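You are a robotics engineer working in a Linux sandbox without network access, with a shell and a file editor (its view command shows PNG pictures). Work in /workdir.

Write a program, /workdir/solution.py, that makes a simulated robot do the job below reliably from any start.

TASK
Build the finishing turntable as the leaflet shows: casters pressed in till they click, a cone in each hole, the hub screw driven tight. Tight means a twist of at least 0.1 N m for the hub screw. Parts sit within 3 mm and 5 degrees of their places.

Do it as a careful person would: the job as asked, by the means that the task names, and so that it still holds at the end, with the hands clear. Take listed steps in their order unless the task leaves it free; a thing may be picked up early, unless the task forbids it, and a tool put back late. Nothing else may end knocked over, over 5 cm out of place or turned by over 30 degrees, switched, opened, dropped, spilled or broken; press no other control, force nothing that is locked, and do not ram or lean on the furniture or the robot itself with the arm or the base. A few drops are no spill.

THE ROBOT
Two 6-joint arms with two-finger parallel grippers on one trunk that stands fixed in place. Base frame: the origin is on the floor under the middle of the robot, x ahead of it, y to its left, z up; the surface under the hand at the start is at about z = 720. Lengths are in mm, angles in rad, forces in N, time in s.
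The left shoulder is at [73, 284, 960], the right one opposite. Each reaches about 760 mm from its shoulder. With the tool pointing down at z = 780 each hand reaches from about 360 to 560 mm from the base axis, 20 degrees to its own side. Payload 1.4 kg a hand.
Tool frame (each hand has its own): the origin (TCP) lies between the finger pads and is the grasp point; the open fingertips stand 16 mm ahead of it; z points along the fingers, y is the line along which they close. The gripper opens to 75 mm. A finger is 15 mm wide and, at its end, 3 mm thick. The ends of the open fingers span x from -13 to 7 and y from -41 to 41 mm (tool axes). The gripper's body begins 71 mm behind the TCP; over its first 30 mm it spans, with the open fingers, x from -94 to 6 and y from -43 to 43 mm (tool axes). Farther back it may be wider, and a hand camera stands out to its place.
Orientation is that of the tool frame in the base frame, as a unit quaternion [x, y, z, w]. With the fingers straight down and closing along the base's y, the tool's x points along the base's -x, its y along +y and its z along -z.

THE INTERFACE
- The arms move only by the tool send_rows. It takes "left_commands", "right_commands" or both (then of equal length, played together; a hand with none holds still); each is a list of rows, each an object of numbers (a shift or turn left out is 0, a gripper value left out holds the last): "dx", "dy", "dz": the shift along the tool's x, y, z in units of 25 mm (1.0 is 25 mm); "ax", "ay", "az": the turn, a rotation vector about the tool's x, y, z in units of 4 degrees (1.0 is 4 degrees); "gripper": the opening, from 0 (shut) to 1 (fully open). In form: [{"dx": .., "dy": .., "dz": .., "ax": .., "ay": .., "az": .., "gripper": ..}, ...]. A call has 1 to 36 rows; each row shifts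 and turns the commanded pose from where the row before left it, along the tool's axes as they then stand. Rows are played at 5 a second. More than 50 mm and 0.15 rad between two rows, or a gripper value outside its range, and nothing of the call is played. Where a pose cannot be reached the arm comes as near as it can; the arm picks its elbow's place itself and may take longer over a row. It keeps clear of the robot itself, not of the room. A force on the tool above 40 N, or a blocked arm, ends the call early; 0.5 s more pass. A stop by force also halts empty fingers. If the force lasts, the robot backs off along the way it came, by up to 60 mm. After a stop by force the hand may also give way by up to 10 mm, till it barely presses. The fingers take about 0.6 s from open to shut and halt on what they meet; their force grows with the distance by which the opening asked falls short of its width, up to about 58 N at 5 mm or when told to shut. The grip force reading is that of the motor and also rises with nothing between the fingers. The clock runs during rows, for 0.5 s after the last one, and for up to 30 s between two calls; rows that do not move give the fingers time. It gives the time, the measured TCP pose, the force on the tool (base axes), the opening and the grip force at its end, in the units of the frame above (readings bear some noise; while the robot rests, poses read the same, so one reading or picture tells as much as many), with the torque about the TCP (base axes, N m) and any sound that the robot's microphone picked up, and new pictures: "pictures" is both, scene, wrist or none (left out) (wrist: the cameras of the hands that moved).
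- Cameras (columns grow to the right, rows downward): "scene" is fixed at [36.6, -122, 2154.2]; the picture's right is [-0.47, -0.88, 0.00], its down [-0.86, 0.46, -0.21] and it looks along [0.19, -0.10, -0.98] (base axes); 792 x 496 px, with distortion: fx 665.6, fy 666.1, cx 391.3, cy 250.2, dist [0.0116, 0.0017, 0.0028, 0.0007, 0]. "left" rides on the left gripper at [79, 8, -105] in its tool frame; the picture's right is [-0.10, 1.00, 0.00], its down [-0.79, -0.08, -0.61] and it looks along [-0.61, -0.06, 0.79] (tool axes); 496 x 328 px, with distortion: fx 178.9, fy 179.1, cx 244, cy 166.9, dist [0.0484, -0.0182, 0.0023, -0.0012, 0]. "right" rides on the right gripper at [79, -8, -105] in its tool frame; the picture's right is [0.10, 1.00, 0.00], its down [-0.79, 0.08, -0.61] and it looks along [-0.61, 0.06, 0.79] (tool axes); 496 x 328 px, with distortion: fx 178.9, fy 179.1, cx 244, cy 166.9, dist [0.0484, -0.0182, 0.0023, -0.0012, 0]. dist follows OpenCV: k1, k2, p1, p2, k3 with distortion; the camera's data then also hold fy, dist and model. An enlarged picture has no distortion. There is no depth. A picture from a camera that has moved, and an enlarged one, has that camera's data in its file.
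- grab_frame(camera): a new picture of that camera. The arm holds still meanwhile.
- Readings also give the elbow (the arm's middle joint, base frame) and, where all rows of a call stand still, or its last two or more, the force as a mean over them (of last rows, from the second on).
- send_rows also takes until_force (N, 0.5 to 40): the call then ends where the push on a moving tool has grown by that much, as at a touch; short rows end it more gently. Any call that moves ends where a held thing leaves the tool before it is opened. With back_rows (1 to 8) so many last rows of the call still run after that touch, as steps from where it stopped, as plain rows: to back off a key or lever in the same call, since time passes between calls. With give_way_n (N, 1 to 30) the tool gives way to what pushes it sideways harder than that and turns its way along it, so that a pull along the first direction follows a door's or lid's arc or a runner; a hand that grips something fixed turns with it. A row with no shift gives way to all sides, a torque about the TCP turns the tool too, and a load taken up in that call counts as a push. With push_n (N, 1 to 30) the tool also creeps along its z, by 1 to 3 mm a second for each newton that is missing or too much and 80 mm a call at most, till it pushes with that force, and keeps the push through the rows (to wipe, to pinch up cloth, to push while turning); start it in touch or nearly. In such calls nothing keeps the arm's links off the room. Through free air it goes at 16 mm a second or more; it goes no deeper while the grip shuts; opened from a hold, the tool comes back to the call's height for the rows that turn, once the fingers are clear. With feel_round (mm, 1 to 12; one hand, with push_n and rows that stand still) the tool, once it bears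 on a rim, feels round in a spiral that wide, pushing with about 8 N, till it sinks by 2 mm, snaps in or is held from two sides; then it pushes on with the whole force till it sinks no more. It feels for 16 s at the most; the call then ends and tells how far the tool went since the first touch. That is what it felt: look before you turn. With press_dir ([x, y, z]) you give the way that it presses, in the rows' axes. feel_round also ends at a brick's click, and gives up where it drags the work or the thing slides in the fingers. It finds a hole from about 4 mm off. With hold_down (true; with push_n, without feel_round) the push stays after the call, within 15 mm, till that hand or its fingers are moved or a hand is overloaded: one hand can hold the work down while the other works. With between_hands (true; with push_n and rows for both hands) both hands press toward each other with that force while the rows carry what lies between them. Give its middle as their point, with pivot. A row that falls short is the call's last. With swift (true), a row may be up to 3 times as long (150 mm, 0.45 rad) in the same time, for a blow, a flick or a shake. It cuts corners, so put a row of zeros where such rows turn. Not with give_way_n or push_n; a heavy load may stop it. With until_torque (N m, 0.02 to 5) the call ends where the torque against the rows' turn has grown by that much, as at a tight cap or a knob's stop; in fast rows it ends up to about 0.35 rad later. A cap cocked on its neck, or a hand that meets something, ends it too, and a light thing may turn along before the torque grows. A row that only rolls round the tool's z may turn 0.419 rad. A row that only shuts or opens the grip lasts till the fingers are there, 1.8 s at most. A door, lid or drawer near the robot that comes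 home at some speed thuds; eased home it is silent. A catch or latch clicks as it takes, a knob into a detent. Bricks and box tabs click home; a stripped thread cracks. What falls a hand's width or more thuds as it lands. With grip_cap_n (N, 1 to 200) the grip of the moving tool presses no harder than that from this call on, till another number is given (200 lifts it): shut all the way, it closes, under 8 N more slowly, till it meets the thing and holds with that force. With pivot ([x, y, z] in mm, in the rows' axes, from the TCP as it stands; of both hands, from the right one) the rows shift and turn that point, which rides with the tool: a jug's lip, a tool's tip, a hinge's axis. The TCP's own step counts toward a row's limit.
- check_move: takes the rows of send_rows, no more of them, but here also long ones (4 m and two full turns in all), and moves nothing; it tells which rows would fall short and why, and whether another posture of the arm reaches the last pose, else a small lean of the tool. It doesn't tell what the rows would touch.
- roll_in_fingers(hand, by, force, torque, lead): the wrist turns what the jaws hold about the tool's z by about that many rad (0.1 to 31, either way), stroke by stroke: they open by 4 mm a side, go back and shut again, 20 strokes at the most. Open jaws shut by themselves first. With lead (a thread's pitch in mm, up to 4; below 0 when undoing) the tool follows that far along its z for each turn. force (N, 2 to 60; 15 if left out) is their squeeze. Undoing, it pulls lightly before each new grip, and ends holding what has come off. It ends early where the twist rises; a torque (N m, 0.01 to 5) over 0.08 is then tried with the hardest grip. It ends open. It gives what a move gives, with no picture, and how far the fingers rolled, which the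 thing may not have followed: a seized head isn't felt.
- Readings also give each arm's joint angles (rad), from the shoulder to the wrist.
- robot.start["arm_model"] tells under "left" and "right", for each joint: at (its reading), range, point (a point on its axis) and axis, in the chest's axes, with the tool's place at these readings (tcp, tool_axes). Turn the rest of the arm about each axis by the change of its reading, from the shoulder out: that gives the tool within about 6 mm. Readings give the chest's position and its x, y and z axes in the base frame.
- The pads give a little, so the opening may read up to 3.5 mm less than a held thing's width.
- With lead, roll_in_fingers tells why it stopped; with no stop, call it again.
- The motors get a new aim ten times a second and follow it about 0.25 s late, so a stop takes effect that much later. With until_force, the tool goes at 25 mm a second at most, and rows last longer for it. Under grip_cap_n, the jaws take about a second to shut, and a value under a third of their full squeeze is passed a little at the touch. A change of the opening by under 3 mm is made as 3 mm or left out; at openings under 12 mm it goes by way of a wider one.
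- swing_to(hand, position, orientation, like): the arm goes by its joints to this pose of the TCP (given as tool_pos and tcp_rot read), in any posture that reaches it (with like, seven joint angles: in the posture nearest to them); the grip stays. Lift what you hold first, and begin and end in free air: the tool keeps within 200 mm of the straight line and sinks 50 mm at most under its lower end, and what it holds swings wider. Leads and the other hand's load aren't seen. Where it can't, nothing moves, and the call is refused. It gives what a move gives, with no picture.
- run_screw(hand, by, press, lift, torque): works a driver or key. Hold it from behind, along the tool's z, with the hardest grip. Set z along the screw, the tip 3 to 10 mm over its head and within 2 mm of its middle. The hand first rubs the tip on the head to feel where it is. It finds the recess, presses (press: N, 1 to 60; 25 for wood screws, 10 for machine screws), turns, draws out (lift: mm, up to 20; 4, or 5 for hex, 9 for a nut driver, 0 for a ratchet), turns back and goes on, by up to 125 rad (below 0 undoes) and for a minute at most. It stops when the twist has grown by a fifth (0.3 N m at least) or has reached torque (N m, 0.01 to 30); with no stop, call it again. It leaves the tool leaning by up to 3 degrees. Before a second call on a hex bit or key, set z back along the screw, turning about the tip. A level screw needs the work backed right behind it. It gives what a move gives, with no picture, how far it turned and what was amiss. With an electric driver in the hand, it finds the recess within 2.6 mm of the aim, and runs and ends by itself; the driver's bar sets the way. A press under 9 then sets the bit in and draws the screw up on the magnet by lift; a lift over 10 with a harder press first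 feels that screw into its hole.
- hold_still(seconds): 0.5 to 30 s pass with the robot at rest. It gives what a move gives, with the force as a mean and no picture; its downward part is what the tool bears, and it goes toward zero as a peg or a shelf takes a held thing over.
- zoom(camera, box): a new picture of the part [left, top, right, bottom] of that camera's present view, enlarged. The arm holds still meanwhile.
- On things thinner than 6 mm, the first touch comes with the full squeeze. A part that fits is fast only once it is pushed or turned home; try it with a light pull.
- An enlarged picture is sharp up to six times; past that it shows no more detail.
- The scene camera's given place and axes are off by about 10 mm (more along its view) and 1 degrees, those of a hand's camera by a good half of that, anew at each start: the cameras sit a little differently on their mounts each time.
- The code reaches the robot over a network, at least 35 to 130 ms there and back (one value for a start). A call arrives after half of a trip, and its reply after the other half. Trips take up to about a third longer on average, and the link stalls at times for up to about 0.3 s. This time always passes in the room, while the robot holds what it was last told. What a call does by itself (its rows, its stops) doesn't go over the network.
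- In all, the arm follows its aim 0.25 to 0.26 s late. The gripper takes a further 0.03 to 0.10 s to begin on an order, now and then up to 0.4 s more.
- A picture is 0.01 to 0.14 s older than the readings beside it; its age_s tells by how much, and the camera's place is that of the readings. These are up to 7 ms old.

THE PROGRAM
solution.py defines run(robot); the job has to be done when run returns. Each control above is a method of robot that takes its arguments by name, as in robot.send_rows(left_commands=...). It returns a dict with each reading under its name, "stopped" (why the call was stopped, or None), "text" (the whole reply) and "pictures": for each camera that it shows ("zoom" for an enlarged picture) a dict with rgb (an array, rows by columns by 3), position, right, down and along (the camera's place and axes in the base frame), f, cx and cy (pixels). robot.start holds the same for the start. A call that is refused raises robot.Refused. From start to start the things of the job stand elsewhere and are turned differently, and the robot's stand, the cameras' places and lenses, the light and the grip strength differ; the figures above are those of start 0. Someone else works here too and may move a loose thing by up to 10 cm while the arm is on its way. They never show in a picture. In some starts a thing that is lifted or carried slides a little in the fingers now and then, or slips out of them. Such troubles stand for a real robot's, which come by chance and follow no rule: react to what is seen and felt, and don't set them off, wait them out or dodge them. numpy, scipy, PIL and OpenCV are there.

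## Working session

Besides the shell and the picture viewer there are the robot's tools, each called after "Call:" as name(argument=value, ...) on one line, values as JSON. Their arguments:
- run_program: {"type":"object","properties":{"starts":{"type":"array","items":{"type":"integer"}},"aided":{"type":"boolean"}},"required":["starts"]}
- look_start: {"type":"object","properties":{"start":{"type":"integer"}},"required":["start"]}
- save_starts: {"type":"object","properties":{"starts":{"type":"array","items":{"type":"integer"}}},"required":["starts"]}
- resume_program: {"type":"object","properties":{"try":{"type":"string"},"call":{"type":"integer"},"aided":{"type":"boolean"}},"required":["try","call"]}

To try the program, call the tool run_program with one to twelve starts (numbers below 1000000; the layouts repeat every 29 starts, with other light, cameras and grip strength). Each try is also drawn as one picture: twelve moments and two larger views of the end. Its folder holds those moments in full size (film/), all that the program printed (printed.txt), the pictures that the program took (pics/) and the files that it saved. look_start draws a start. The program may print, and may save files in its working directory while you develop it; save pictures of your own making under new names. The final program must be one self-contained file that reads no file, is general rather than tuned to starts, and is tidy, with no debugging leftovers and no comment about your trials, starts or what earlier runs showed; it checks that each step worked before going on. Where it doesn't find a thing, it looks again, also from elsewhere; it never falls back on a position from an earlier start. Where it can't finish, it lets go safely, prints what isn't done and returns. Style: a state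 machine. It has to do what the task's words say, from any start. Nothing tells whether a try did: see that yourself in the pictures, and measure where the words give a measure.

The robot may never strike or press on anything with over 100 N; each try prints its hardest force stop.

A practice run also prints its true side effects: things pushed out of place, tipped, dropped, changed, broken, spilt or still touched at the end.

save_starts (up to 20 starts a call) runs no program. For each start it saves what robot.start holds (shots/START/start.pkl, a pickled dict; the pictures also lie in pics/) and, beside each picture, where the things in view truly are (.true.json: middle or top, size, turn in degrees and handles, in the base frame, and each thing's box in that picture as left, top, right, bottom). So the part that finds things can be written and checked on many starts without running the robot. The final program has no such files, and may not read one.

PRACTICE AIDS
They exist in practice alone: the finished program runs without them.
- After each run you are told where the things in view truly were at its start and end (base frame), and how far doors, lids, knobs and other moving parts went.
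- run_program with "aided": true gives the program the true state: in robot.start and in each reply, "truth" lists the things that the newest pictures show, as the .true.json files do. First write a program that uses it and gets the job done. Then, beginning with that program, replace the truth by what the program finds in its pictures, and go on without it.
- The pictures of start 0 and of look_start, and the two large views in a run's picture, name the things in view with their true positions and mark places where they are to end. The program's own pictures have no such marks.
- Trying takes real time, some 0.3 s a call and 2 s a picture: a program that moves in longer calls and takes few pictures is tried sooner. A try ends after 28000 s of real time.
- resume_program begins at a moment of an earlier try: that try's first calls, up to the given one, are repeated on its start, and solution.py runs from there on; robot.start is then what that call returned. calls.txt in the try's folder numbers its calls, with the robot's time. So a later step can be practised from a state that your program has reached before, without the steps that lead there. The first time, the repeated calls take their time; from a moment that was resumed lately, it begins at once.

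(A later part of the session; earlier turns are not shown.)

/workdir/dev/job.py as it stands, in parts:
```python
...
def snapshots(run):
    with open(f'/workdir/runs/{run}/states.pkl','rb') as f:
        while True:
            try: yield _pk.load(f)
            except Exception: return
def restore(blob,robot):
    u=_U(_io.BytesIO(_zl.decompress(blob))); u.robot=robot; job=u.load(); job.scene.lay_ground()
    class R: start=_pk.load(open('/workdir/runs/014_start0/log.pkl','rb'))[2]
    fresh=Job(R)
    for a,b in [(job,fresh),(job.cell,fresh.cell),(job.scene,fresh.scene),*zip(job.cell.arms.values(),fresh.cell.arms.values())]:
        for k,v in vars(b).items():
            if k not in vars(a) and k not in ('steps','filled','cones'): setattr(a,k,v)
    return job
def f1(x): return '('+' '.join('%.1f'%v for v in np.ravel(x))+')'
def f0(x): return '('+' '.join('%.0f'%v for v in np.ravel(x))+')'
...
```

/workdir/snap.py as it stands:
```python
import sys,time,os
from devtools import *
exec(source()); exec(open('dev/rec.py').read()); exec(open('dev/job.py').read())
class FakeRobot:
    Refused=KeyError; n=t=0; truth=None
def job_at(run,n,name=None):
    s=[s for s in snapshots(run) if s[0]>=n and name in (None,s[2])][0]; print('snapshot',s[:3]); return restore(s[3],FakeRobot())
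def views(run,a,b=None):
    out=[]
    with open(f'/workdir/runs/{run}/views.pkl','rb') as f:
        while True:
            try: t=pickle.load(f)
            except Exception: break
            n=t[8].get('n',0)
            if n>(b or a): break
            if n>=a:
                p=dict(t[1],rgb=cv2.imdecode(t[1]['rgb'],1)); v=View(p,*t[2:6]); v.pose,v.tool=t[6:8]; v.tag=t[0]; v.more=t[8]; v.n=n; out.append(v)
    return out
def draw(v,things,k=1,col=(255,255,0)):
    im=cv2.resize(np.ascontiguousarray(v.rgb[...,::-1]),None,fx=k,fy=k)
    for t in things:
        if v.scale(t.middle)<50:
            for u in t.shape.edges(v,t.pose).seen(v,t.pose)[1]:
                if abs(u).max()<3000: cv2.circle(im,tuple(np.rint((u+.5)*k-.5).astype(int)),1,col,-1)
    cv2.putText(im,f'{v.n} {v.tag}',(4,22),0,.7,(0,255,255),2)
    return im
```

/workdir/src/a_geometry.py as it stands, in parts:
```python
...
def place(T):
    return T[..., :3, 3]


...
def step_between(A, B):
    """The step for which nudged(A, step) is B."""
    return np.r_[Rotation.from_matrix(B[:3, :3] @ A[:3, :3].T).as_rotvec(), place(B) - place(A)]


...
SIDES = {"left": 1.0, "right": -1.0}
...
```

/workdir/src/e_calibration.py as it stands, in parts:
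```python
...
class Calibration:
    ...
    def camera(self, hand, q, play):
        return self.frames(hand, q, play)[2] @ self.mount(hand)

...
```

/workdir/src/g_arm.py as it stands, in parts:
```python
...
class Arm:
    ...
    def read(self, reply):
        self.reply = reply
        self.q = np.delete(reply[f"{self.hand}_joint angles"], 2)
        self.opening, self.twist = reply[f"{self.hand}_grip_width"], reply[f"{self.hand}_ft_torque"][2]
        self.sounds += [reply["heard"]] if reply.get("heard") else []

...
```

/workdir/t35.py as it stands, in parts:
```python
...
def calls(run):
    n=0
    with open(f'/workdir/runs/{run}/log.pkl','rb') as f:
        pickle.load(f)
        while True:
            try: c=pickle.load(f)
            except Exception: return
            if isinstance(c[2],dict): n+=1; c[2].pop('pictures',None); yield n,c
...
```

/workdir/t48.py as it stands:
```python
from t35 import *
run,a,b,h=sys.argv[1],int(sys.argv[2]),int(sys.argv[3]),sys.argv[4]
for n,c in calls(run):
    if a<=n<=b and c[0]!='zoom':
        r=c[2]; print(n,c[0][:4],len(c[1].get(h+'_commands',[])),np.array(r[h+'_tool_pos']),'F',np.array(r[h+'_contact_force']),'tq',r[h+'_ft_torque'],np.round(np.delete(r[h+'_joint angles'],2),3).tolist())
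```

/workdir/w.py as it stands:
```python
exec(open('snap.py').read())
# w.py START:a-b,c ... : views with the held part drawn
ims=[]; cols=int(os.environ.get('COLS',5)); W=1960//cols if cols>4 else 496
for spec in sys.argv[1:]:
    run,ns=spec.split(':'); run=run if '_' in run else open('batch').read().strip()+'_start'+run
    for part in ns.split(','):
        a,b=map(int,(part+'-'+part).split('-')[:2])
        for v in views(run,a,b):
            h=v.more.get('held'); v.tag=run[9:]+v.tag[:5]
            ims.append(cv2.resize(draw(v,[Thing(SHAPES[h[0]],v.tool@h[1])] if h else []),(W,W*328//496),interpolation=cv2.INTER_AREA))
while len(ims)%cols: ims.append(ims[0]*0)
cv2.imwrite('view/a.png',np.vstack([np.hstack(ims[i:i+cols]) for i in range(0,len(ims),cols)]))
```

```bash
cd /workdir; awk '/^#/{n=substr($1,2)+0} n<=70' runs/035_start36/out.txt | cut -c1-700;  awk '/^#/{n=substr($1,2)+0} n>=690 && n<=1000' runs/035_start36/out.txt | cut -c1-130 | grep -v steer | head -120
```

```text
#0 0s cpu2 SURVEY caster 16
#40 40s cpu7 SURVEY caster 16
    fingers left True
    fingers right True
    found 120s cone(492 -509 744)t0 a1.20 ; cone(671 -449 743)t0 a1.14 ; cone(436 -505 743)t0 a1.20 ; cone(617 -76 744)t0 a1.06 ; cone(346 -528 743)t0 a0.99 ; caster(478 -409 732)t0 a1.35 ; caster(436 -262 732)t0 a1.28 ; cone(322 -409 743)t0 a0.87 ; caster(613 -200 734)t0 a1.18 ; caster(353 -137 733)t0 a1.17 ; washer(310 13 724)t0 a0.71 ; caster(492 -256 731)t0 a1.10 ; caster(430 51 732)t0 a0.61 ; sleeve(370 450 730)t90 a0.35 ; screw(509 522 724)t81 a0.85 
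#693 1020s cpu251 CHECK sleeve 10
    plate base 0.98 sight 0.75 (-0.1 0.2 0.1 -0.7) #695
    plate base 0.99 sight 0.71 (0.1 -2.5 0.4 -0.1) #698
    seat True 0.9 mm 0.1 deg 0.80  (468 -136 763) T(489 -138 764)t0
#699 1029s cpu251 CHOOSE platter 9
#699 1029s cpu251 EXAMINE platter 9
    plate platter 0.09 sight 0.95 (-7.9 -4.5 6.9 0.0) #703
    plate platter 0.98 sight 1.00 (-3.4 58.2 -16.4 -0.9) #706
    plate platter 0.14 sight 0.85 (-12.3 -128.6 -54.7 0.2) #706
    plate platter 0.09 sight 0.48 (4.9 122.6 77.3 0.1) #706
    plate platter 0.12 sight 0.49 (-3.2 136.3 59.6 -0.1) #706
    plate platter 0.13 sight 0.98 (1.2 -92.8 -97.5 -0.4) #706
#706 1046s cpu252 PLAN platter 9
    plan 0s left cost 5.1 seat(468 -136 754) t0 slant 35/35 open 58.0
#706 1046s cpu252 TAKE platter 9
    plate platter 0.88 sight 0.90 (-0.2 1.7 -0.3 -0.9) #709
    plate platter 0.85 sight 0.86 (0.0 -0.4 -1.1 -1.0) #711
    grip 45.3
#719 1068s cpu252 CARRY platter 9
    held 0.69 (-0.0 0.2 11.0) lean -35.3 -0.3 h 20.4 w 45.3
    plan 0s left cost 2.6 seat(468 -136 754) t0 slant 34/35 open 45.3
    plate base 0.98 sight 0.86 (-0.2 3.4 -1.7 1.7) #724
#724 1077s cpu253 INSERT platter 9
    held 0.73 (0.2 0.3 10.8) lean -35.2 -0.3 h 20.3 w 45.3
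    peck depth 0.5 #734
    held 0.74 (0.5 0.1 10.7) lean -35.1 -0.4 h 20.4 w 45.3
    plate base 0.87 sight 0.66 (0.1 1.4 -0.9 0.9) #736
    touch platter miss (-1.6 1.0 0.1)
    peck depth 0.1 #743
    held 0.75 (0.5 -0.1 10.6) lean -35.1 -0.5 h 20.3 w 45.3
    plate base 0.87 sight 0.67 (-0.1 0.2 0.3 1.5) #745
    touch platter miss (-0.2 -1.6 0.1)
    peck depth -0.3 #752
    held 0.73 (0.5 -0.1 10.6) lean -35.3 -0.5 h 20.3 w 45.3
    plate base 0.87 sight 0.66 (0.1 -0.2 0.3 1.7) #754
    touch platter miss (2.4 -1.7 0.2)
    peck depth 0.8 #759
    held 0.74 (0.6 -0.1 10.6) lean -35.3 -0.5 h 20.3 w 45.3
    plate base 0.85 sight 0.64 (0.0 1.7 2.3 1.5) #761
    touch platter miss (-0.1 -3.0 0.1)
    peck depth -0.3 #769
    held 0.74 (0.6 -0.0 10.6) lean -35.3 -0.5 h 20.4 w 45.3
    plate base 0.89 sight 0.66 (0.0 1.0 1.2 2.1) #771
    touch platter miss (-2.0 1.5 0.1)
    peck depth -0.1 #778
    held 0.73 (0.5 -0.0 10.6) lean -35.2 -0.5 h 20.3 w 45.3
    plate base 0.91 sight 0.67 (0.0 0.2 0.7 1.9) #780
    touch platter miss (1.9 1.8 0.1)
    peck depth -0.9 #788
    held 0.73 (0.5 -0.0 10.6) lean -35.3 -0.5 h 20.3 w 45.3
    plate base 0.86 sight 0.66 (-0.0 1.0 1.0 1.8) #790
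    touch platter miss (-0.9 -3.6 0.1)
INSERT: the platter didn't go into its seat
#791 1155s cpu254 RECOVER platter 9
RECOVER: the left arm was stopped: stopped in row 6 (left hand): the arm was blocked; the commanded pose is now the measured one
#795 1160s cpu254 RECOVER platter 9
#798 1163s cpu254 CARRY platter 9
    held 0.72 (0.6 -0.1 10.6) lean -35.3 -0.5 h 20.3 w 45.3
    plan 0s left cost 3.5 seat(469 -138 754) t0 slant 34/35 open 45.3
    plate base 0.98 sight 0.85 (-0.3 2.0 0.7 0.8) #804
#804 1175s cpu255 INSERT platter 9
    held 0.69 (0.5 -0.1 10.7) lean -35.2 -0.5 h 20.4 w 45.3
    peck depth 0.8 #812
    held 0.69 (0.5 -0.1 10.6) lean -35.2 -0.5 h 20.3 w 45.3
    plate base 0.86 sight 0.66 (-0.1 0.9 1.0 0.8) #814
    touch platter miss (-1.3 -1.5 0.1)
    peck depth -0.8 #816
    held 0.70 (0.5 -0.1 10.6) lean -35.2 -0.5 h 20.3 w 45.3
    plate base 0.87 sight 0.66 (0.0 0.3 -0.5 1.6) #818
    touch platter miss (-1.0 -1.6 0.1)
    peck depth 0.5 #825
    held 0.70 (0.5 -0.0 10.7) lean -35.3 -0.5 h 20.3 w 45.3
    plate base 0.87 sight 0.67 (-0.0 -0.2 -0.1 1.0) #827
    touch platter miss (2.7 -2.3 0.2)
    peck depth -0.6 #835
    held 0.69 (0.5 -0.1 10.7) lean -35.3 -0.5 h 20.3 w 45.3
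    plate base 0.89 sight 0.67 (-0.0 1.5 -0.1 1.7) #837
    touch platter miss (-5.5 1.1 0.2)
    peck depth 0.4 #843
    held 0.69 (0.5 -0.1 10.7) lean -35.2 -0.5 h 20.3 w 45.3
    plate base 0.88 sight 0.67 (0.0 -0.1 -0.4 1.1) #845
    touch platter miss (2.7 1.5 0.1)
    peck depth -1.0 #849
    held 0.68 (0.5 -0.1 10.7) lean -35.2 -0.5 h 20.3 w 45.3
    plate base 0.87 sight 0.66 (-0.0 0.7 -0.0 1.3) #851
    touch platter miss (-3.4 -1.5 0.2)
    peck depth 0.7 #858
    held 0.69 (0.5 -0.1 10.7) lean -35.2 -0.5 h 20.3 w 45.3
    plate base 0.87 sight 0.66 (0.0 1.8 2.2 0.5) #860
    touch platter miss (-2.8 -2.3 0.1)
INSERT: the platter didn't go into its seat
#861 1241s cpu256 RECOVER platter 9
RECOVER: the left arm was stopped: stopped in row 6 (left hand): the arm was blocked; the commanded pose is now the measured one
#865 1246s cpu256 RECOVER platter 9
#868 1249s cpu256 CARRY platter 9
    held 0.70 (0.5 0.0 10.7) lean -35.2 -0.4 h 20.3 w 45.3
    plan 0s left cost 10.9 seat(469 -139 754) t0 slant 34/35 open 45.3
    plate base 0.98 sight 0.86 (-0.2 2.1 1.8 0.9) #874
#874 1262s cpu256 INSERT platter 9
    held 0.75 (0.5 0.1 10.7) lean -35.2 -0.4 h 20.4 w 45.3
    peck depth -0.3 #878
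    held 0.74 (0.5 0.0 10.6) lean -35.2 -0.5 h 20.4 w 45.3
    plate base 0.88 sight 0.65 (-0.3 3.2 0.9 1.7) #880
    touch platter miss (-2.4 -0.6 0.2)
    peck depth -0.5 #885
    held 0.75 (0.5 0.1 10.6) lean -35.2 -0.5 h 20.4 w 45.3
    plate base 0.87 sight 0.67 (0.2 -1.6 0.8 0.9) #887
    touch platter miss (-0.7 -4.5 0.2)
    peck depth 0.7 #895
    held 0.75 (0.5 0.1 10.6) lean -35.1 -0.4 h 20.4 w 45.3
    plate base 0.89 sight 0.67 (0.0 -1.7 1.1 0.7) #897
    touch platter miss (-0.3 1.3 -0.1)
    peck depth 0.2 #904
    held 0.76 (0.5 0.1 10.7) lean -35.1 -0.4 h 20.4 w 45.3
    plate base 0.91 sight 0.68 (-0.0 -1.4 1.0 0.7) #906
    touch platter miss (6.2 2.3 0.2)
INSERT: the left arm was stopped: stopped in row 6 (left hand): the arm was blocked; the commanded pose is now the measured one
#908 1302s cpu257 RECOVER platter 9
#914 1309s cpu257 CARRY platter 9
    held 0.75 (0.5 0.0 10.6) lean -35.1 -0.4 h 20.4 w 45.3
```

```bash
cd /workdir; python w.py 36:703-745; python t48.py 035_start36 728 798 left | cut -c1-150 | awk 'NR<14 || NR>50'
```

```text
728 send 3 [ 479.4 -153.   844.3] F [ 0.5  0.2 -0.8] tq [0.05, -0.02, 0.01] [0.81, 0.997, 1.021, 0.389, 1.485, -0.119]
729 send 3 [ 480.2 -151.9  844.1] F [-1.7  1.5 -2.6] tq [-0.07, 0.03, 0.01] [0.808, 0.997, 1.021, 0.389, 1.491, -0.119]
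730 send 3 [ 479.4 -153.1  844.2] F [ 0.2  0.1 -1.6] tq [0.02, 0.0, 0.04] [0.808, 0.997, 1.021, 0.389, 1.484, -0.119]
731 send 3 [ 479.2 -153.3  844.1] F [-0.4  0.  -2.4] tq [-0.01, 0.0, 0.05] [0.81, 0.997, 1.019, 0.389, 1.485, -0.119]
732 send 9 [ 478.3 -152.3  836.3] F [-4.9  4.3  2.2] tq [0.08, 0.03, 0.03] [0.81, 1.011, 1.023, 0.386, 1.484, -0.119]
733 swin 0 [ 478.7 -152.8  838.5] F [-0.6  0.3 -0.2] tq [0.03, 0.0, 0.03] [0.81, 1.009, 1.018, 0.389, 1.485, -0.119]
734 send 5 [ 477.4 -152.5  835.7] F [ 0.1 -0.3  4.4] tq [-0.01, -0.04, -0.01] [0.81, 1.012, 1.019, 0.391, 1.482, -0.117]
737 send 6 [ 478.3 -152.4  840.7] F [ 3.8 -4.8 -2.7] tq [0.02, 0.0, 0.02] [0.81, 1.004, 1.018, 0.394, 1.487, -0.119]
738 send 3 [ 478.6 -153.4  840.1] F [ 3.  -3.4 -2.8] tq [0.01, 0.01, 0.04] [0.812, 1.004, 1.021, 0.384, 1.485, -0.119]
739 send 3 [ 479.7 -152.6  839.5] F [ 1.4 -1.  -3.3] tq [-0.02, 0.04, -0.05] [0.81, 1.004, 1.026, 0.379, 1.489, -0.119]
740 send 3 [ 479.5 -153.6  840.6] F [ 2.  -2.3 -2.8] tq [0.05, 0.02, 0.03] [0.81, 1.004, 1.025, 0.379, 1.482, -0.12]
741 send 3 [ 479.2 -154.   841.3] F [ 2.3 -3.  -2.6] tq [0.07, 0.0, -0.04] [0.81, 1.002, 1.025, 0.377, 1.48, -0.119]
742 send 3 [ 479.8 -155.4  841.3] F [ 3.3 -3.2 -2.3] tq [0.02, 0.04, 0.03] [0.81, 1.004, 1.025, 0.37, 1.48, -0.12]
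792 send 2 [ 477.8 -159.7  841.4] F [ 4.6 -4.8 -2.9] tq [0.0, 0.02, 0.0] [0.822, 1.019, 0.99, 0.396, 1.501, -0.101]
793 swin 0 [ 477.7 -159.   839.7] F [ 2.6 -3.9 -0.9] tq [0.0, 0.0, 0.0] [0.822, 1.021, 0.991, 0.394, 1.503, -0.101]
794 send 3 [ 477.6 -158.6  839.4] F [-0.8  0.  -2.6] tq [-0.05, -0.04, 0.01] [0.82, 1.019, 0.995, 0.393, 1.501, -0.101]
795 send 6 [ 473.6 -156.8  859.4] F [ 0.2 -0.7 -1.7] tq [-0.05, -0.02, 0.04] [0.824, 1.002, 0.939, 0.489, 1.499, -0.101]
796 swin 0 [ 473.5 -156.5  859.6] F [-0.6  0.  -1.8] tq [-0.03, -0.02, -0.01] [0.824, 1.0, 0.941, 0.49, 1.501, -0.101]
797 send 2 [ 473.5 -156.5  859.7] F [-0.5  0.9 -3. ] tq [-0.02, -0.03, 0.0] [0.824, 1.0, 0.939, 0.49, 1.501, -0.101]
798 send 0 [ 473.5 -156.5  859.7] F [-0.9  0.1 -2.8] tq [0.0, -0.02, 0.02] [0.824, 1.0, 0.939, 0.49, 1.501, -0.101]
```

View /workdir/view/a.png

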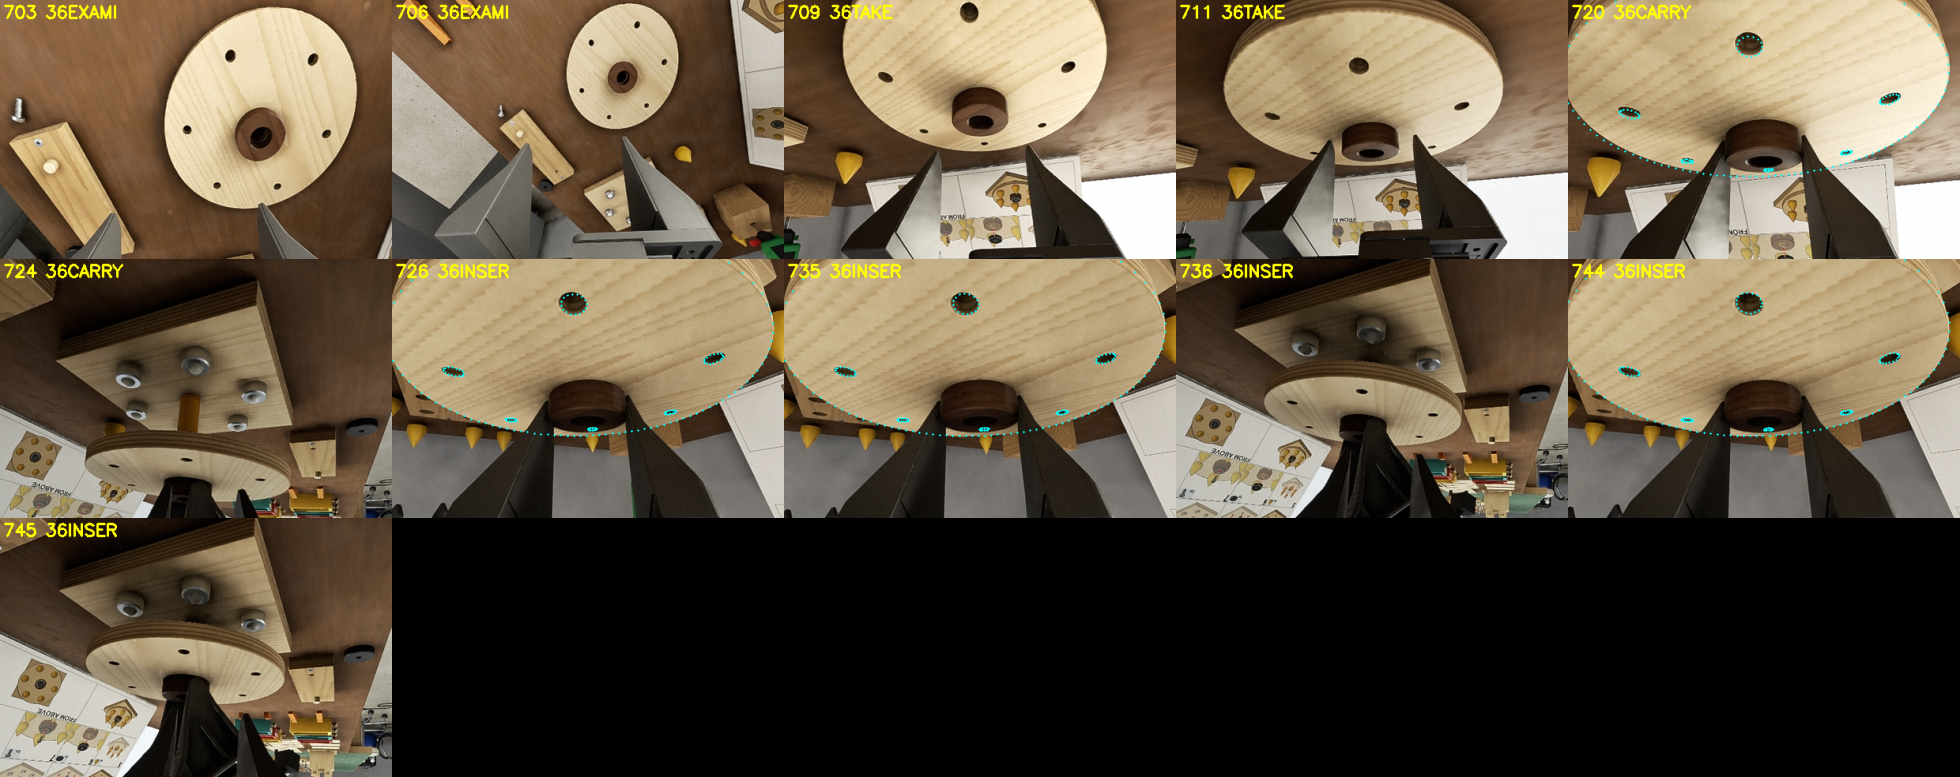

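```bash
cd /workdir; cat > t83.py <<'E'
exec(open('snap.py').read())
from t35 import calls
np.set_printoptions(precision=3,suppress=True,linewidth=200)
run=sys.argv[1]
job=restore(next(snapshots(run))[3],FakeRobot()); cal=job.cell.calibration
for h in SIDES: print(h,((cal.values[h]-cal.MEAN)/cal.SPREAD).round(1))
print([ (p.name,s) for p,s in cal.latest.items()],[f0(place(s)) for s in cal.spots])
for s in cal.sightings:
    T=cal.camera(*s[:3])@s[4]; print(s[0],s[3],f1(step_between(cal.spots[s[3]],T)*[57,57,57,1,1,1]))
T={}
for n,c in calls(run):
    if n>110: break
    for t in c[2].get('truth',[]) or []:
        if any(k in t['name'] for k in('base','platter','tray','screwdriver')):
            key=(t['name'],tuple(np.round(t['centre'],-1)))
            if key not in T: T[key]=n; print(n,t['name'],t['centre'],t.get('yaw'))
for s,t in job.scene.fixtures.items(): print(s.name,f0(place(t.pose)))
E
python t83.py 035_start36; python w.py 36:1-40
```

```text
left [-0.4  0.4 -0.1  1.8  0.1  0.7  0.   0.2 -0.9 -0.1  0.9  0.  -0.7 -0.2 -0.2  0.3 -1.1 -0.1 -0.1 -0.5  0.   0.2  0.1 -0.9  0.8  0.1 -0.3 -0.5  0.7  0.3]
right [-0.3  0.4 -0.6  1.2 -0.8 -0.9  0.   0.1 -0.3  0.2  0.3 -0.  -0.9 -0.2 -0.2 -1.3 -0.9 -0.2 -0.4 -0.3 -0.  -0.2 -0.1 -0.5  0.6 -1.5 -0.  -0.5 -0.2  1.3]
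[('base', 4), ('platter', 5), ('caster tray', 2), ('cone tray', 3)] ['(470 -137 720)', '(573 129 720)', '(393 -355 720)', '(558 -354 720)', '(470 -137 720)', '(517 145 720)']
left 0 (-0.0 0.3 0.0 0.6 0.6 1.1)
left 1 (-0.9 -1.3 -0.3 1.9 -0.4 0.7)
left 0 (-0.1 0.2 -0.2 -0.9 -0.4 -1.0)
right 2 (-0.0 0.2 -0.0 0.3 -0.0 -0.2)
right 0 (-0.0 -0.0 0.0 0.1 -0.0 0.2)
right 0 (-0.3 0.1 -0.0 -0.3 -0.8 0.7)
right 3 (-0.3 0.0 -0.0 -0.0 -0.4 0.4)
right 3 (0.1 -0.1 0.0 1.6 0.4 -0.2)
right 0 (-0.1 0.2 -0.0 -0.4 0.1 -0.0)
right 2 (-0.0 0.1 0.0 -0.2 0.2 0.0)
right 3 (0.1 -0.1 0.2 -0.7 0.6 0.3)
right 2 (-0.0 0.0 0.1 -0.6 -0.4 0.3)
left 0 (3.9 6.6 -0.1 -55.5 33.9 -52.7)
left 5 (3.9 4.1 -3.7 3.9 13.7 -42.8)
right 2 (0.0 0.2 0.0 0.2 0.4 -0.3)
right 4 (0.0 -0.1 0.1 -0.1 0.4 -0.1)
right 4 (-0.3 0.0 0.1 -1.0 -0.5 1.0)
right 3 (-0.4 0.1 0.0 -0.4 0.0 0.8)
right 3 (-0.3 0.5 -0.1 -0.5 -0.9 -0.2)
right 4 (-0.1 0.1 -0.1 0.5 -0.1 0.9)
right 2 (0.1 -0.1 -0.1 0.5 -0.0 -0.0)
right 3 (0.2 -0.2 -0.0 -0.0 0.0 0.8)
right 2 (0.1 0.0 0.1 -1.0 -0.1 0.3)
left 4 (0.0 0.0 0.0 -0.2 -0.5 -0.2)
left 2 (-0.1 -0.1 -0.1 -0.2 -0.2 0.1)
left 4 (0.1 0.1 0.1 0.1 -0.1 0.6)
left 3 (0.0 -0.0 0.2 -0.1 0.5 0.8)
left 4 (-0.1 -0.1 0.0 0.0 -0.1 -0.3)
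left 2 (-0.1 -0.1 -0.0 0.3 0.9 0.1)
left 4 (0.1 0.3 -0.1 -0.7 0.4 0.1)
left 3 (0.3 0.1 0.1 -2.1 1.7 0.5)
right 4 (-0.1 -0.1 -0.1 -0.2 1.0 0.1)
right 4 (-0.1 0.3 -0.2 0.2 0.4 -0.1)
right 3 (0.2 -0.2 0.0 -0.8 1.1 0.5)
right 4 (-0.0 0.0 -0.1 -0.3 -1.2 0.7)
right 4 (-0.1 0.0 0.0 0.1 -0.6 0.1)
1 turntable base [489.0, -138.0, 753.0] 180.0
1 turntable platter [596.0, 126.0, 734.0] 104.0
base (470 -137 720)
platter (517 145 720)
caster tray (393 -355 720)
cone tray (558 -354 720)
driver block (683 -305 720)
driver (683 -305 726)
hub tray (367 96 720)
```

View /workdir/view/a.png

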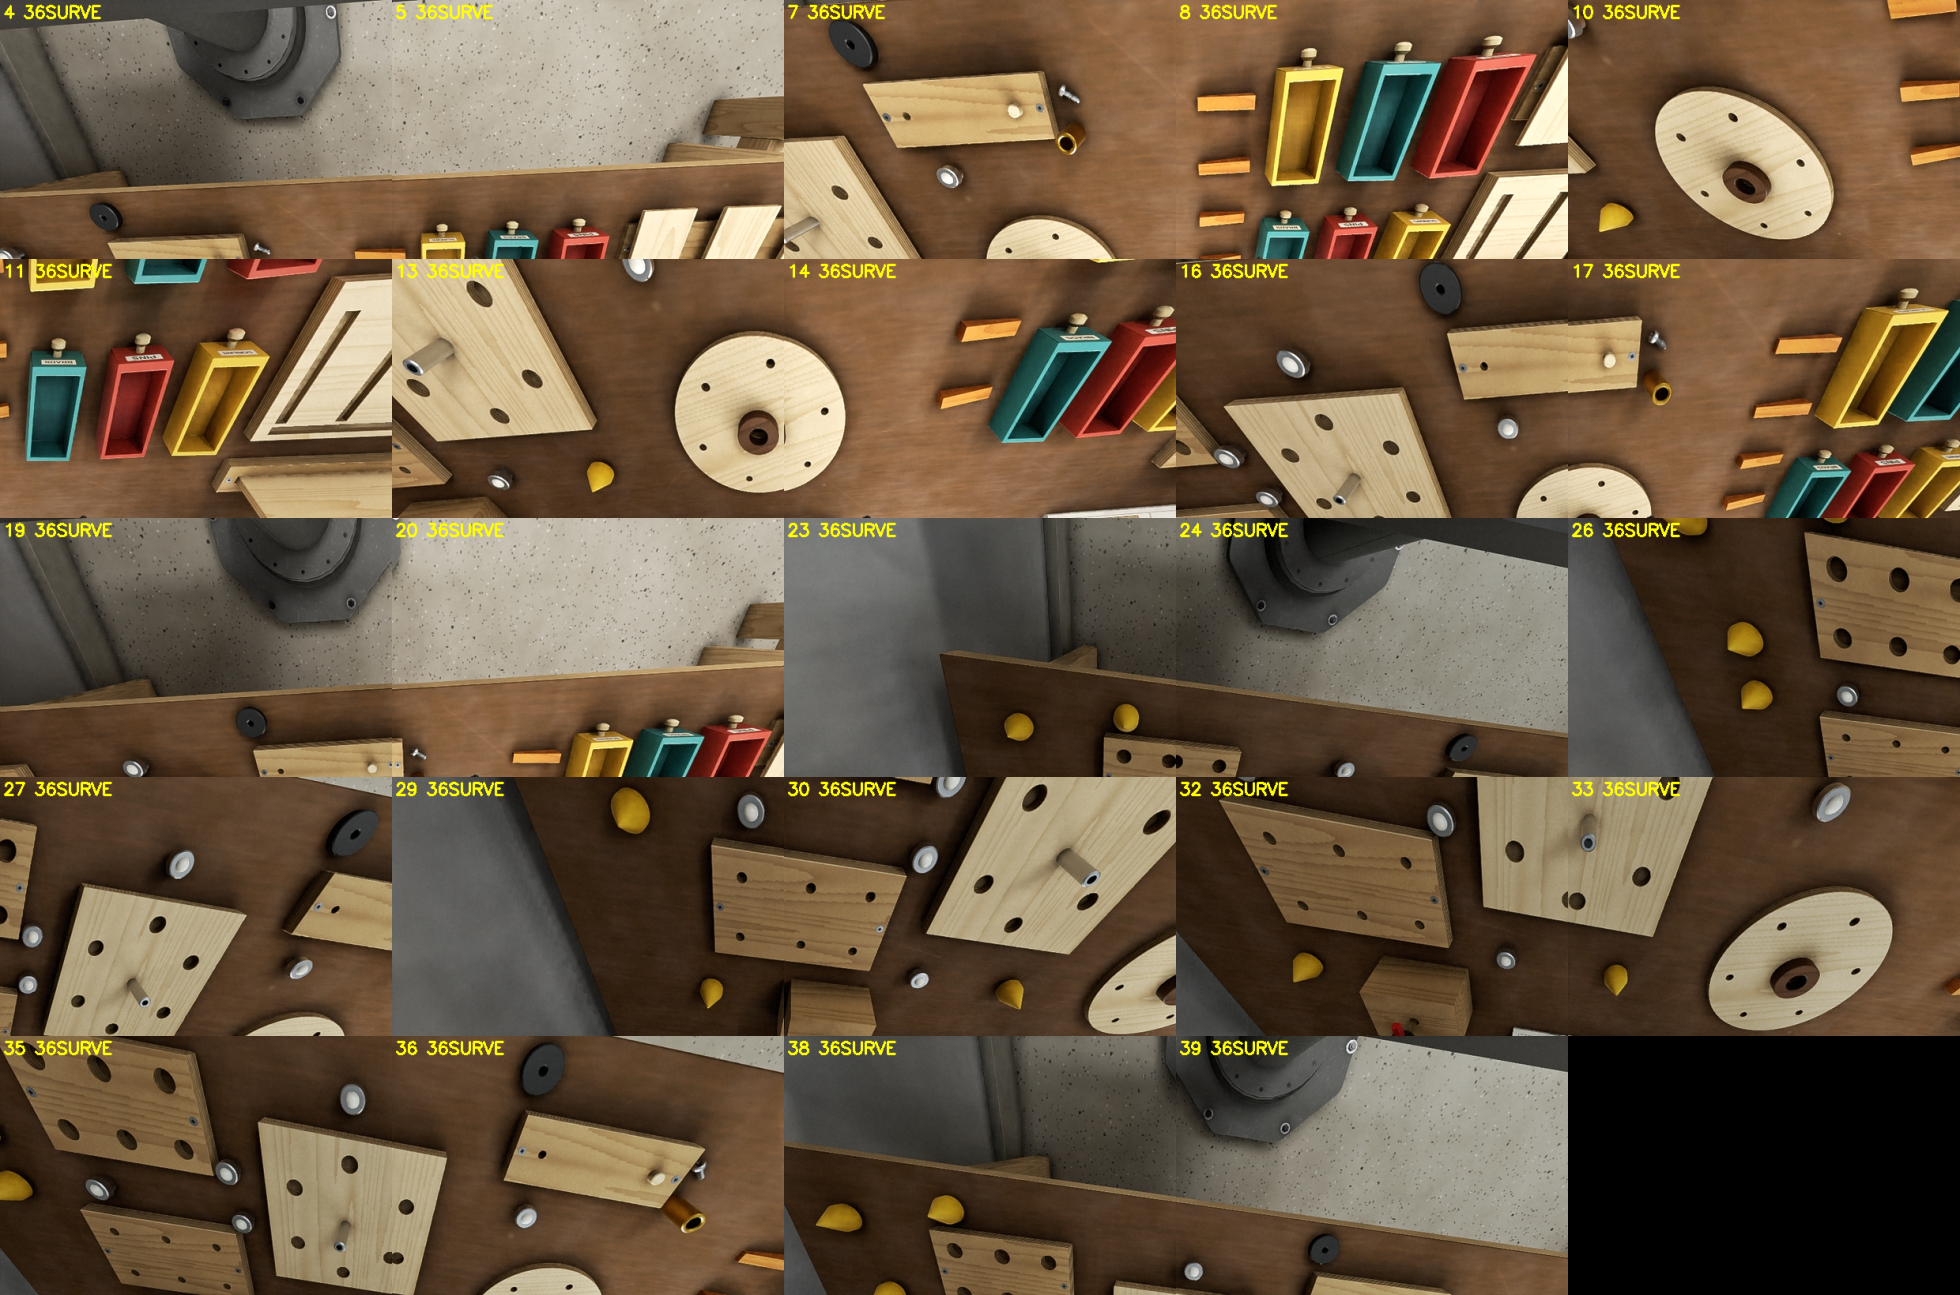

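```bash
cd /workdir; python t35.py 36:724:1010:platter 2>&1 | cut -c1-130; awk '/^#/{n=substr($1,2)+0} n>=914 && n<=1010' runs/035_start36/out.txt | cut -c1-130 | grep -v "steer\|held\|plate " | head -60; python - <<'E'
exec(open('snap.py').read())
np.set_printoptions(precision=2,suppress=True,linewidth=200)
from t35 import calls
C=dict((n,c) for n,c in calls('035_start36') if n<62)
np.set_printoptions(precision=2)
for v in views('035_start36',41,58):
    m=max(k for k in C if k<=v.n and 'left_tool_pos' in C[k][2])
    print(v.n,v.hand,v.q,np.delete(C[m][2][v.hand+'_joint angles'],2))
E
```

```text
035_start36
  #734 d0.5 [487.0, -137.0, 801.0] t 0 ([488.0, -138.0, 753.0], 180.0) F [ 0.1 -0.3  4.4]
  #743 d0.1 [488.0, -140.0, 801.0] t 1 ([488.0, -138.0, 753.0], 180.0) F [-4.2  4.   2. ]
  #752 d-0.3 [490.0, -140.0, 801.0] t 1 ([488.0, -138.0, 753.0], 180.0) F [-4.   3.9  2.4]
  #759 d0.8 [488.0, -141.0, 801.0] t 0 ([488.0, -138.0, 753.0], 180.0) F [-4.1  4.3  2.7]
  #769 d-0.3 [486.0, -137.0, 801.0] t 0 ([488.0, -138.0, 753.0], 180.0) F [-3.9  2.6  2.8]
  #778 d-0.1 [490.0, -136.0, 801.0] t 1 ([488.0, -138.0, 753.0], 180.0) F [-1.3  2.7  1.6]
  #788 d-0.9 [487.0, -142.0, 801.0] t 0 ([488.0, -138.0, 753.0], 180.0) F [-3.5  5.1  2. ]
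  #812 d0.8 [487.0, -140.0, 801.0] t 0 ([488.0, -138.0, 753.0], 180.0) F [-1.9  1.5  2. ]
  #816 d-0.8 [487.0, -140.0, 801.0] t 1 ([488.0, -138.0, 753.0], 180.0) F [-1.7  0.9  4.1]
  #825 d0.5 [490.0, -141.0, 801.0] t 1 ([488.0, -138.0, 753.0], 180.0) F [-4.4  5.2  2.3]
  #835 d-0.6 [482.0, -137.0, 801.0] t 1 ([488.0, -138.0, 753.0], 180.0) F [-2.   1.4  2.6]
  #843 d0.4 [491.0, -137.0, 801.0] t 0 ([488.0, -138.0, 753.0], 180.0) F [-2.6  3.2  1.5]
  #849 d-1.0 [485.0, -140.0, 801.0] t 1 ([488.0, -138.0, 753.0], 180.0) F [-3.8  4.9  1.7]
  #858 d0.7 [485.0, -141.0, 801.0] t 1 ([488.0, -138.0, 753.0], 180.0) F [-0.3  0.3  3.1]
  #878 d-0.3 [486.0, -139.0, 801.0] t 0 ([488.0, -138.0, 753.0], 180.0) F [-4.4  4.7  2.4]
  #885 d-0.5 [487.0, -143.0, 801.0] t 1 ([488.0, -138.0, 753.0], 180.0) F [-2.7  2.6  2.1]
  #895 d0.7 [488.0, -136.0, 801.0] t 0 ([488.0, -138.0, 753.0], 180.0) F [-2.8  1.8  0.1]
  #904 d0.2 [494.0, -136.0, 802.0] t 2 ([489.0, -138.0, 753.0], 180.0) F [-2.7  2.   1. ]
  #975 d0.8 [487.0, -140.0, 801.0] t 0 ([489.0, -138.0, 753.0], 180.0) F [-1.1 -1.2  2.2]
  #984 d-0.3 [489.0, -136.0, 801.0] t 1 ([489.0, -138.0, 753.0], 180.0) F [-2.8  0.1  3.1]
  #995 d3.7 [493.0, -134.0, 801.0] t 1 ([488.0, -138.0, 753.0], 180.0) F [2.1 1.4 0.4]
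  #1002 d0.2 [493.0, -134.0, 801.0] t 1 ([488.0, -138.0, 753.0], 180.0) F [-2.2 -0.7  3.7]
#914 1309s cpu257 CARRY platter 9
#919 1323s cpu257 SET_DOWN platter 9
#924 1331s cpu257 CHOOSE platter 9
#924 1331s cpu257 EXAMINE platter 9
#927 1336s cpu257 PLAN platter 9
    plan 0s right cost 9.8 seat(470 -139 754) t0 slant 45/45 open 58.0
#927 1336s cpu258 TAKE platter 9
    grip 44.7
TAKE: the right arm was stopped: stopped in row 7 (right hand): the arm was blocked; the commanded pose is now the measured one
#938 1359s cpu258 RECOVER platter 9
RECOVER: the right arm was stopped: stopped in row 6 (right hand): the arm was blocked; the commanded pose is now the measured one
#944 1366s cpu258 RECOVER platter 9
RECOVER: the right arm was stopped: stopped in row 6 (right hand): the arm was blocked; the commanded pose is now the measured one
#950 1373s cpu258 RECOVER platter 9
RECOVER: the right arm was stopped: stopped in row 6 (right hand): the arm was blocked; the commanded pose is now the measured one
#956 1380s cpu258 RECOVER platter 9
#962 1387s cpu258 CARRY platter 9
    plan 0s right cost 6.0 seat(470 -139 754) t0 slant 36/46 open 44.7
#967 1398s cpu259 INSERT platter 9
    peck depth 0.8 #975
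    touch platter miss (-0.8 -3.1 0.2)
    peck depth -0.3 #984
    touch platter miss (0.0 1.0 0.1)
    peck depth 3.7 #995
    peck depth 0.2 #1002
    touch platter miss (4.7 2.2 0.2)
    peck depth -0.2 #1012
    touch platter miss (-2.2 -0.2 0.2)
    peck depth 0.0 #1020
    touch platter miss (-0.5 1.1 0.1)
    peck depth 0.1 #1029
    touch platter miss (1.6 -2.3 0.2)
INSERT: the platter didn't go into its seat
44 left [-0.26  0.13  1.54  1.48  1.59 -0.27] [-0.26  0.13  1.54  1.48  1.59 -0.27]
45 left [-0.26  0.13  1.54  1.48  1.59 -0.27] [-0.26  0.13  1.54  1.48  1.59 -0.27]
47 left [ 0.    0.41  1.16  1.43  1.57 -0.  ] [ 0.    0.41  1.16  1.43  1.57 -0.  ]
48 left [ 0.    0.41  1.16  1.43  1.57 -0.  ] [ 0.    0.41  1.16  1.43  1.57 -0.  ]
50 left [-0.19  0.6   0.88  1.32  1.51 -0.18] [-0.19  0.6   0.88  1.32  1.51 -0.18]
51 left [-0.19  0.6   0.88  1.32  1.51 -0.18] [-0.19  0.6   0.88  1.32  1.51 -0.18]
53 left [0.38 0.83 0.49 1.29 1.7  0.36] [0.38 0.83 0.5  1.29 1.7  0.36]
54 left [0.38 0.83 0.49 1.29 1.7  0.36] [0.38 0.83 0.5  1.29 1.7  0.36]
56 left [0.59 0.5  1.   1.45 1.69 0.57] [0.59 0.5  1.   1.45 1.69 0.57]
57 left [0.59 0.5  1.   1.45 1.69 0.57] [0.59 0.5  1.   1.45 1.69 0.57]
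```

```bash
cd /workdir; awk '/^#/{n=substr($1,2)+0} n>=724 && n<=804' runs/035_start36/out.txt | cut -c1-130 | grep "steer\|touch"; echo; awk '/^#/{n=substr($1,2)+0} n>=967' runs/035_start36/out.txt | cut -c1-100 | grep -v "held\|plate " | head -70 | tail -48;  for d in runs/03[35]_*; do echo -n "${d#runs/}: "; awk '/^#/{s=$4" "$5} s=="INSERT platter" && /peck depth/{printf "%s ",$3} s=="INSERT platter" && /touch platter/{printf "[%s %s] ",$4,$5}' $d/out.txt | tr -d '(' | cut -c1-200; echo; done | grep -v '^$'
```

```text
    steer 5 (2.0 -2.2 -0.6) -> (0.4 1.2 -2.1) tilt 0.5 J3 1.02
    touch platter miss (-1.6 1.0 0.1)
    steer 5 (0.9 -2.2 3.8) -> (-0.9 0.8 4.0) tilt 0.7 J3 1.02
    touch platter miss (-0.2 -1.6 0.1)
    steer 5 (-1.2 -0.1 3.9) -> (-2.0 1.9 -2.8) tilt 1.8 J3 1.03
    touch platter miss (2.4 -1.7 0.2)
    steer 2 (-0.3 -1.1 1.5) -> (0.1 -0.3 0.6) tilt 0.2 J3 0.98
    touch platter miss (-0.1 -3.0 0.1)
    steer 5 (0.7 0.8 3.4) -> (0.5 -0.5 4.0) tilt 0.1 J3 1.04
    touch platter miss (-2.0 1.5 0.1)
    steer 5 (3.7 -0.2 3.6) -> (-1.4 -1.6 3.5) tilt 0.9 J3 1.04
    touch platter miss (1.9 1.8 0.1)
    steer 5 (0.8 -0.3 1.4) -> (0.9 0.8 1.0) tilt 0.2 J3 1.00
    touch platter miss (-0.9 -3.6 0.1)
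    steer 5 (3.6 -2.4 4.3) -> (0.2 -0.5 3.9) tilt 0.0 J3 0.92
    touch platter miss (-1.3 -1.5 0.1)
    steer 0 (-0.1 0.2 3.2) -> (-0.1 0.2 3.2) tilt 0.1 J3 0.92
    touch platter miss (-1.0 -1.6 0.1)
    steer 5 (3.8 -1.7 4.7) -> (0.8 -0.8 3.5) tilt 0.8 J3 0.92
    touch platter miss (2.7 -2.3 0.2)
    steer 5 (-5.7 1.3 4.2) -> (-0.0 -0.3 3.8) tilt 1.0 J3 0.98
    touch platter miss (-5.5 1.1 0.2)
    steer 3 (0.7 -0.8 -2.0) -> (0.1 0.5 -3.0) tilt 0.3 J3 0.89
    touch platter miss (2.7 1.5 0.1)
    steer 1 (-2.6 -1.3 3.4) -> (0.3 0.2 -2.2) tilt 0.4 J3 0.91
    touch platter miss (-3.4 -1.5 0.2)
    steer 5 (1.8 -0.6 4.8) -> (-0.3 1.3 4.1) tilt 0.4 J3 0.91
    touch platter miss (-2.8 -2.3 0.1)

#1032 1473s cpu260 RECOVER platter 9
#1037 1479s cpu260 CARRY platter 9
    plan 0s right cost 8.1 seat(470 -135 753) t0 slant 47/48 open 44.4
#1042 1492s cpu260 INSERT platter 9
    steer 5 (2.6 2.2 1.3) -> (0.1 0.9 -1.4) tilt 0.7 J3 2.23
    peck depth 0.1 #1050
    touch platter miss (0.7 1.5 0.2)
    steer 5 (-0.6 -1.1 4.5) -> (1.4 -1.3 0.4) tilt 0.3 J3 2.23
    peck depth 7.6 #1061
    lowered 0.0 #1063
#1066 1523s cpu260 CHECK platter 9
#1069 1533s cpu261 CHOOSE cone 8
#1069 1533s cpu261 EXAMINE cone 8
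    found 0s cone(324 -411 744)t0 a1.17 T(341 -409 743)t0
#1071 1537s cpu261 PLAN cone 8
    plan 0s right cost 1.1 seat(533 -110 758) t0 slant 15/15 open 42.0
#1071 1537s cpu262 TAKE cone 8
    reloc (-0.1 -0.1 0.1)
    reloc (-0.2 -0.4 -0.7)
    steer 2 (-0.6 0.2 -4.4) -> (-0.8 -0.3 -0.4)  J3 2.39
    grip 26.1
#1080 1549s cpu262 CARRY cone 8
    plan 0s right cost 0.6 seat(533 -110 758) t0 slant 15/15 open 26.1
#1084 1555s cpu262 INSERT cone 8
    steer 4 (1.4 0.0 -0.4) -> (0.2 -0.2 0.3) tilt 0.4 J3 1.02
    peck depth 8.0 #1092
    lowered -0.0 #1092
#1095 1569s cpu263 CHECK cone 8
#1096 1569s cpu263 CHOOSE cone 7
#1096 1569s cpu263 EXAMINE cone 7
    found 0s cone(348 -530 744)t0 a1.14 T(365 -528 743)t0
#1099 1576s cpu263 PLAN cone 7
    plan 0s right cost 0.5 seat(479 -68 759) t0 slant 5/5 open 42.0
#1099 1576s cpu263 TAKE cone 7
    reloc (0.5 -0.3 0.4)
    reloc (-1.2 0.5 -1.1)
    steer 1 (-1.5 0.5 -6.1) -> (-0.6 -0.1 -0.7)  J3 1.79
    grip 26.4
#1107 1588s cpu264 CARRY cone 7
    plan 0s right cost 0.3 seat(479 -68 759) t0 slant 5/5 open 26.4
#1111 1594s cpu264 INSERT cone 7
    steer 4 (-1.1 -0.1 -3.6) -> (-0.3 0.3 -2.9) tilt 0.9 J3 0.94
    peck depth 0.1 #1119
    touch corr (0.2 0.5 -0.7) miss (2.2 0.9)
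    steer 5 (-2.0 -0.6 4.3) -> (0.3 0.4 0.7) tilt 0.7 J3 0.93
    peck depth -0.4 #1129
    touch corr (0.2 0.4 -0.6) miss (-0.4 -1.0)
    steer 3 (0.2 1.0 0.2) -> (-0.5 0.2 2.8) tilt 0.4 J3 0.94
033_start1: 1.4 [1.1 2.1] -0.6 [-0.2 -1.7] 10.5 
033_start14: 5.8 
033_start16: 9.7 
033_start18: 0.9 [-1.1 -2.3] 5.5 
033_start20: 5.0 
033_start23: 6.9 
033_start24: 9.0 
033_start26: 0.1 [-1.9 0.4] -0.4 [0.6 -0.6] 0.4 [-1.8 0.4] 0.6 [0.6 -1.0] -0.9 [-2.5 0.7] 1.2 -0.0 [-3.3 -2.5] 0.4 [-0.4 -1.3] 9.5 
033_start27: 10.7 
033_start28: 1.8 [-0.4 0.4] 7.9 
033_start4: 7.6 
033_start5: -0.2 [-1.4 2.7] -0.3 [2.4 -2.1] 0.2 [0.7 0.2] 0.1 [1.9 -0.6] 8.5 
035_start29: 5.1 
035_start31: 
035_start35: 5.2 
035_start36: 0.5 [-1.6 1.0] 0.1 [-0.2 -1.6] -0.3 [2.4 -1.7] 0.8 [-0.1 -3.0] -0.3 [-2.0 1.5] -0.1 [1.9 1.8] -0.9 [-0.9 -3.6] 0.8 [-1.3 -1.5] -0.8 [-1.0 -1.6] 0.5 [2.7 -2.3] -0.6 [-5.5 1.1] 0.4 [2.7 1.5] -1.0 [-3.4 
035_start38: 2.0 [-0.7 0.9] 0.7 [0.1 -1.9] 5.7 
035_start39: 7.5 
035_start40: 10.3 
035_start42: -0.1 [-1.1 1.8] 7.0 
035_start48: 6.5 
035_start50: 7.0 
035_start51: 5.6 
035_start54: 0.7 [-1.2 1.1] 5.5 
```

```bash
cd /workdir; python - <<'E'
exec(open('snap.py').read())
np.set_printoptions(precision=2,suppress=True,linewidth=200)
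run='035_start36'
job=restore(next(snapshots(run))[3],FakeRobot()); cal=job.cell.calibration
for s in cal.sightings[10:15]: print(s[0],s[3],s[1],s[2])
from t35 import calls
for n,c in calls(run):
    if 38<n<62 and 'left_tool_pos' in c[2]: print(n,c[0],len(c[1].get('left_commands',[])),c[2]['time_s'],c[2]['left_tool_pos'],c[2]['left_joint angles'],c[2]['left_contact_force'],c[2].get('stopped'))
    if n>62: break
for v in views(run,41,60): print(v.n,v.q,v.play)
E
python w.py 36:41-58
```

```text
right 3 [0.59 0.48 1.11 1.36 1.69 0.57] [ 0.7  -1.    1.   -0.99 -0.98  1.  ]
right 2 [0.47 0.23 1.48 1.47 1.56 0.48] [-0.92 -1.    1.    0.75 -1.   -1.  ]
left 0 [0.59 0.5  1.   1.45 1.69 0.57] [ 0.87 -1.    1.   -0.74 -0.97  1.  ]
left 5 [0.59 0.5  1.   1.45 1.69 0.57] [ 0.87 -1.    1.   -0.74 -0.97  1.  ]
right 2 [0.01 0.41 1.15 1.44 1.57 0.  ] [ 0.81  1.   -1.   -0.98 -0.99  0.99]
40 send_rows 0 40.0 [299.2, 370.9, 1058.3] [-0.309, -0.18, 0.0, 1.669, 1.325, 1.464, -0.29] [1.1, 0.3, 1.0] None
41 swing_to 0 45.4 [299.5, 370.4, 1057.9] [-0.305, -0.182, 0.0, 1.67, 1.325, 1.466, -0.288] [-1.1, 0.3, -0.5] None
42 swing_to 0 46.2 [299.5, 370.4, 1058.0] [-0.305, -0.182, 0.0, 1.67, 1.325, 1.466, -0.288] [-0.1, 0.2, -0.5] None
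43 send_rows 8 48.4 [306.4, 381.5, 1017.7] [-0.264, 0.133, 0.0, 1.538, 1.484, 1.588, -0.267] [-2.3, -0.4, -2.7] None
46 send_rows 8 50.7 [421.2, 297.7, 1018.3] [0.003, 0.414, 0.0, 1.155, 1.431, 1.566, -0.003] [-2.6, 0.6, -1.2] None
49 send_rows 8 53.1 [499.6, 382.2, 1020.5] [-0.192, 0.597, 0.0, 0.876, 1.323, 1.506, -0.176] [-2.5, -0.1, -0.7] None
52 send_rows 13 56.4 [546.7, 110.4, 1026.6] [0.382, 0.829, 0.0, 0.496, 1.295, 1.698, 0.36] [-4.6, 2.3, -4.1] None
55 send_rows 11 59.5 [388.8, 77.0, 1022.4] [0.586, 0.504, 0.0, 1.002, 1.447, 1.688, 0.567] [3.0, -1.9, 1.3] None
58 send_rows 8 61.9 [311.4, 145.3, 1017.1] [0.473, 0.234, 0.0, 1.415, 1.478, 1.552, 0.471] [2.0, -0.8, 1.3] None
61 send_rows 13 65.2 [299.4, 369.0, 1060.0] [-0.298, -0.183, 0.0, 1.663, 1.33, 1.471, -0.279] [2.4, 0.4, 1.2] None
44 [-0.3  0.1  1.5  1.5  1.6 -0.3] [ 1.  1. -1.  1.  1.  1.]
45 [-0.3  0.1  1.5  1.5  1.6 -0.3] [ 1.  1. -1.  1.  1.  1.]
47 [ 0.   0.4  1.2  1.4  1.6 -0. ] [ 1.   1.  -1.  -0.7 -1.   1. ]
48 [ 0.   0.4  1.2  1.4  1.6 -0. ] [ 1.   1.  -1.  -0.7 -1.   1. ]
50 [-0.2  0.6  0.9  1.3  1.5 -0.2] [-0.9  1.  -1.  -1.  -1.  -1. ]
51 [-0.2  0.6  0.9  1.3  1.5 -0.2] [-0.9  1.  -1.  -1.  -1.  -1. ]
53 [0.4 0.8 0.5 1.3 1.7 0.4] [1.  1.  0.1 1.  1.  1. ]
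54 [0.4 0.8 0.5 1.3 1.7 0.4] [1. 1. 0. 1. 1. 1.]
56 [0.6 0.5 1.  1.4 1.7 0.6] [ 0.9 -1.   1.  -0.7 -1.   1. ]
57 [0.6 0.5 1.  1.4 1.7 0.6] [ 0.9 -1.   1.  -0.7 -1.   1. ]
59 [0.5 0.2 1.4 1.5 1.6 0.5] [-0.9 -1.   1.   1.  -1.  -0.9]
60 [0.5 0.2 1.4 1.5 1.6 0.5] [-0.9 -1.   1.   1.  -1.  -0.9]
```

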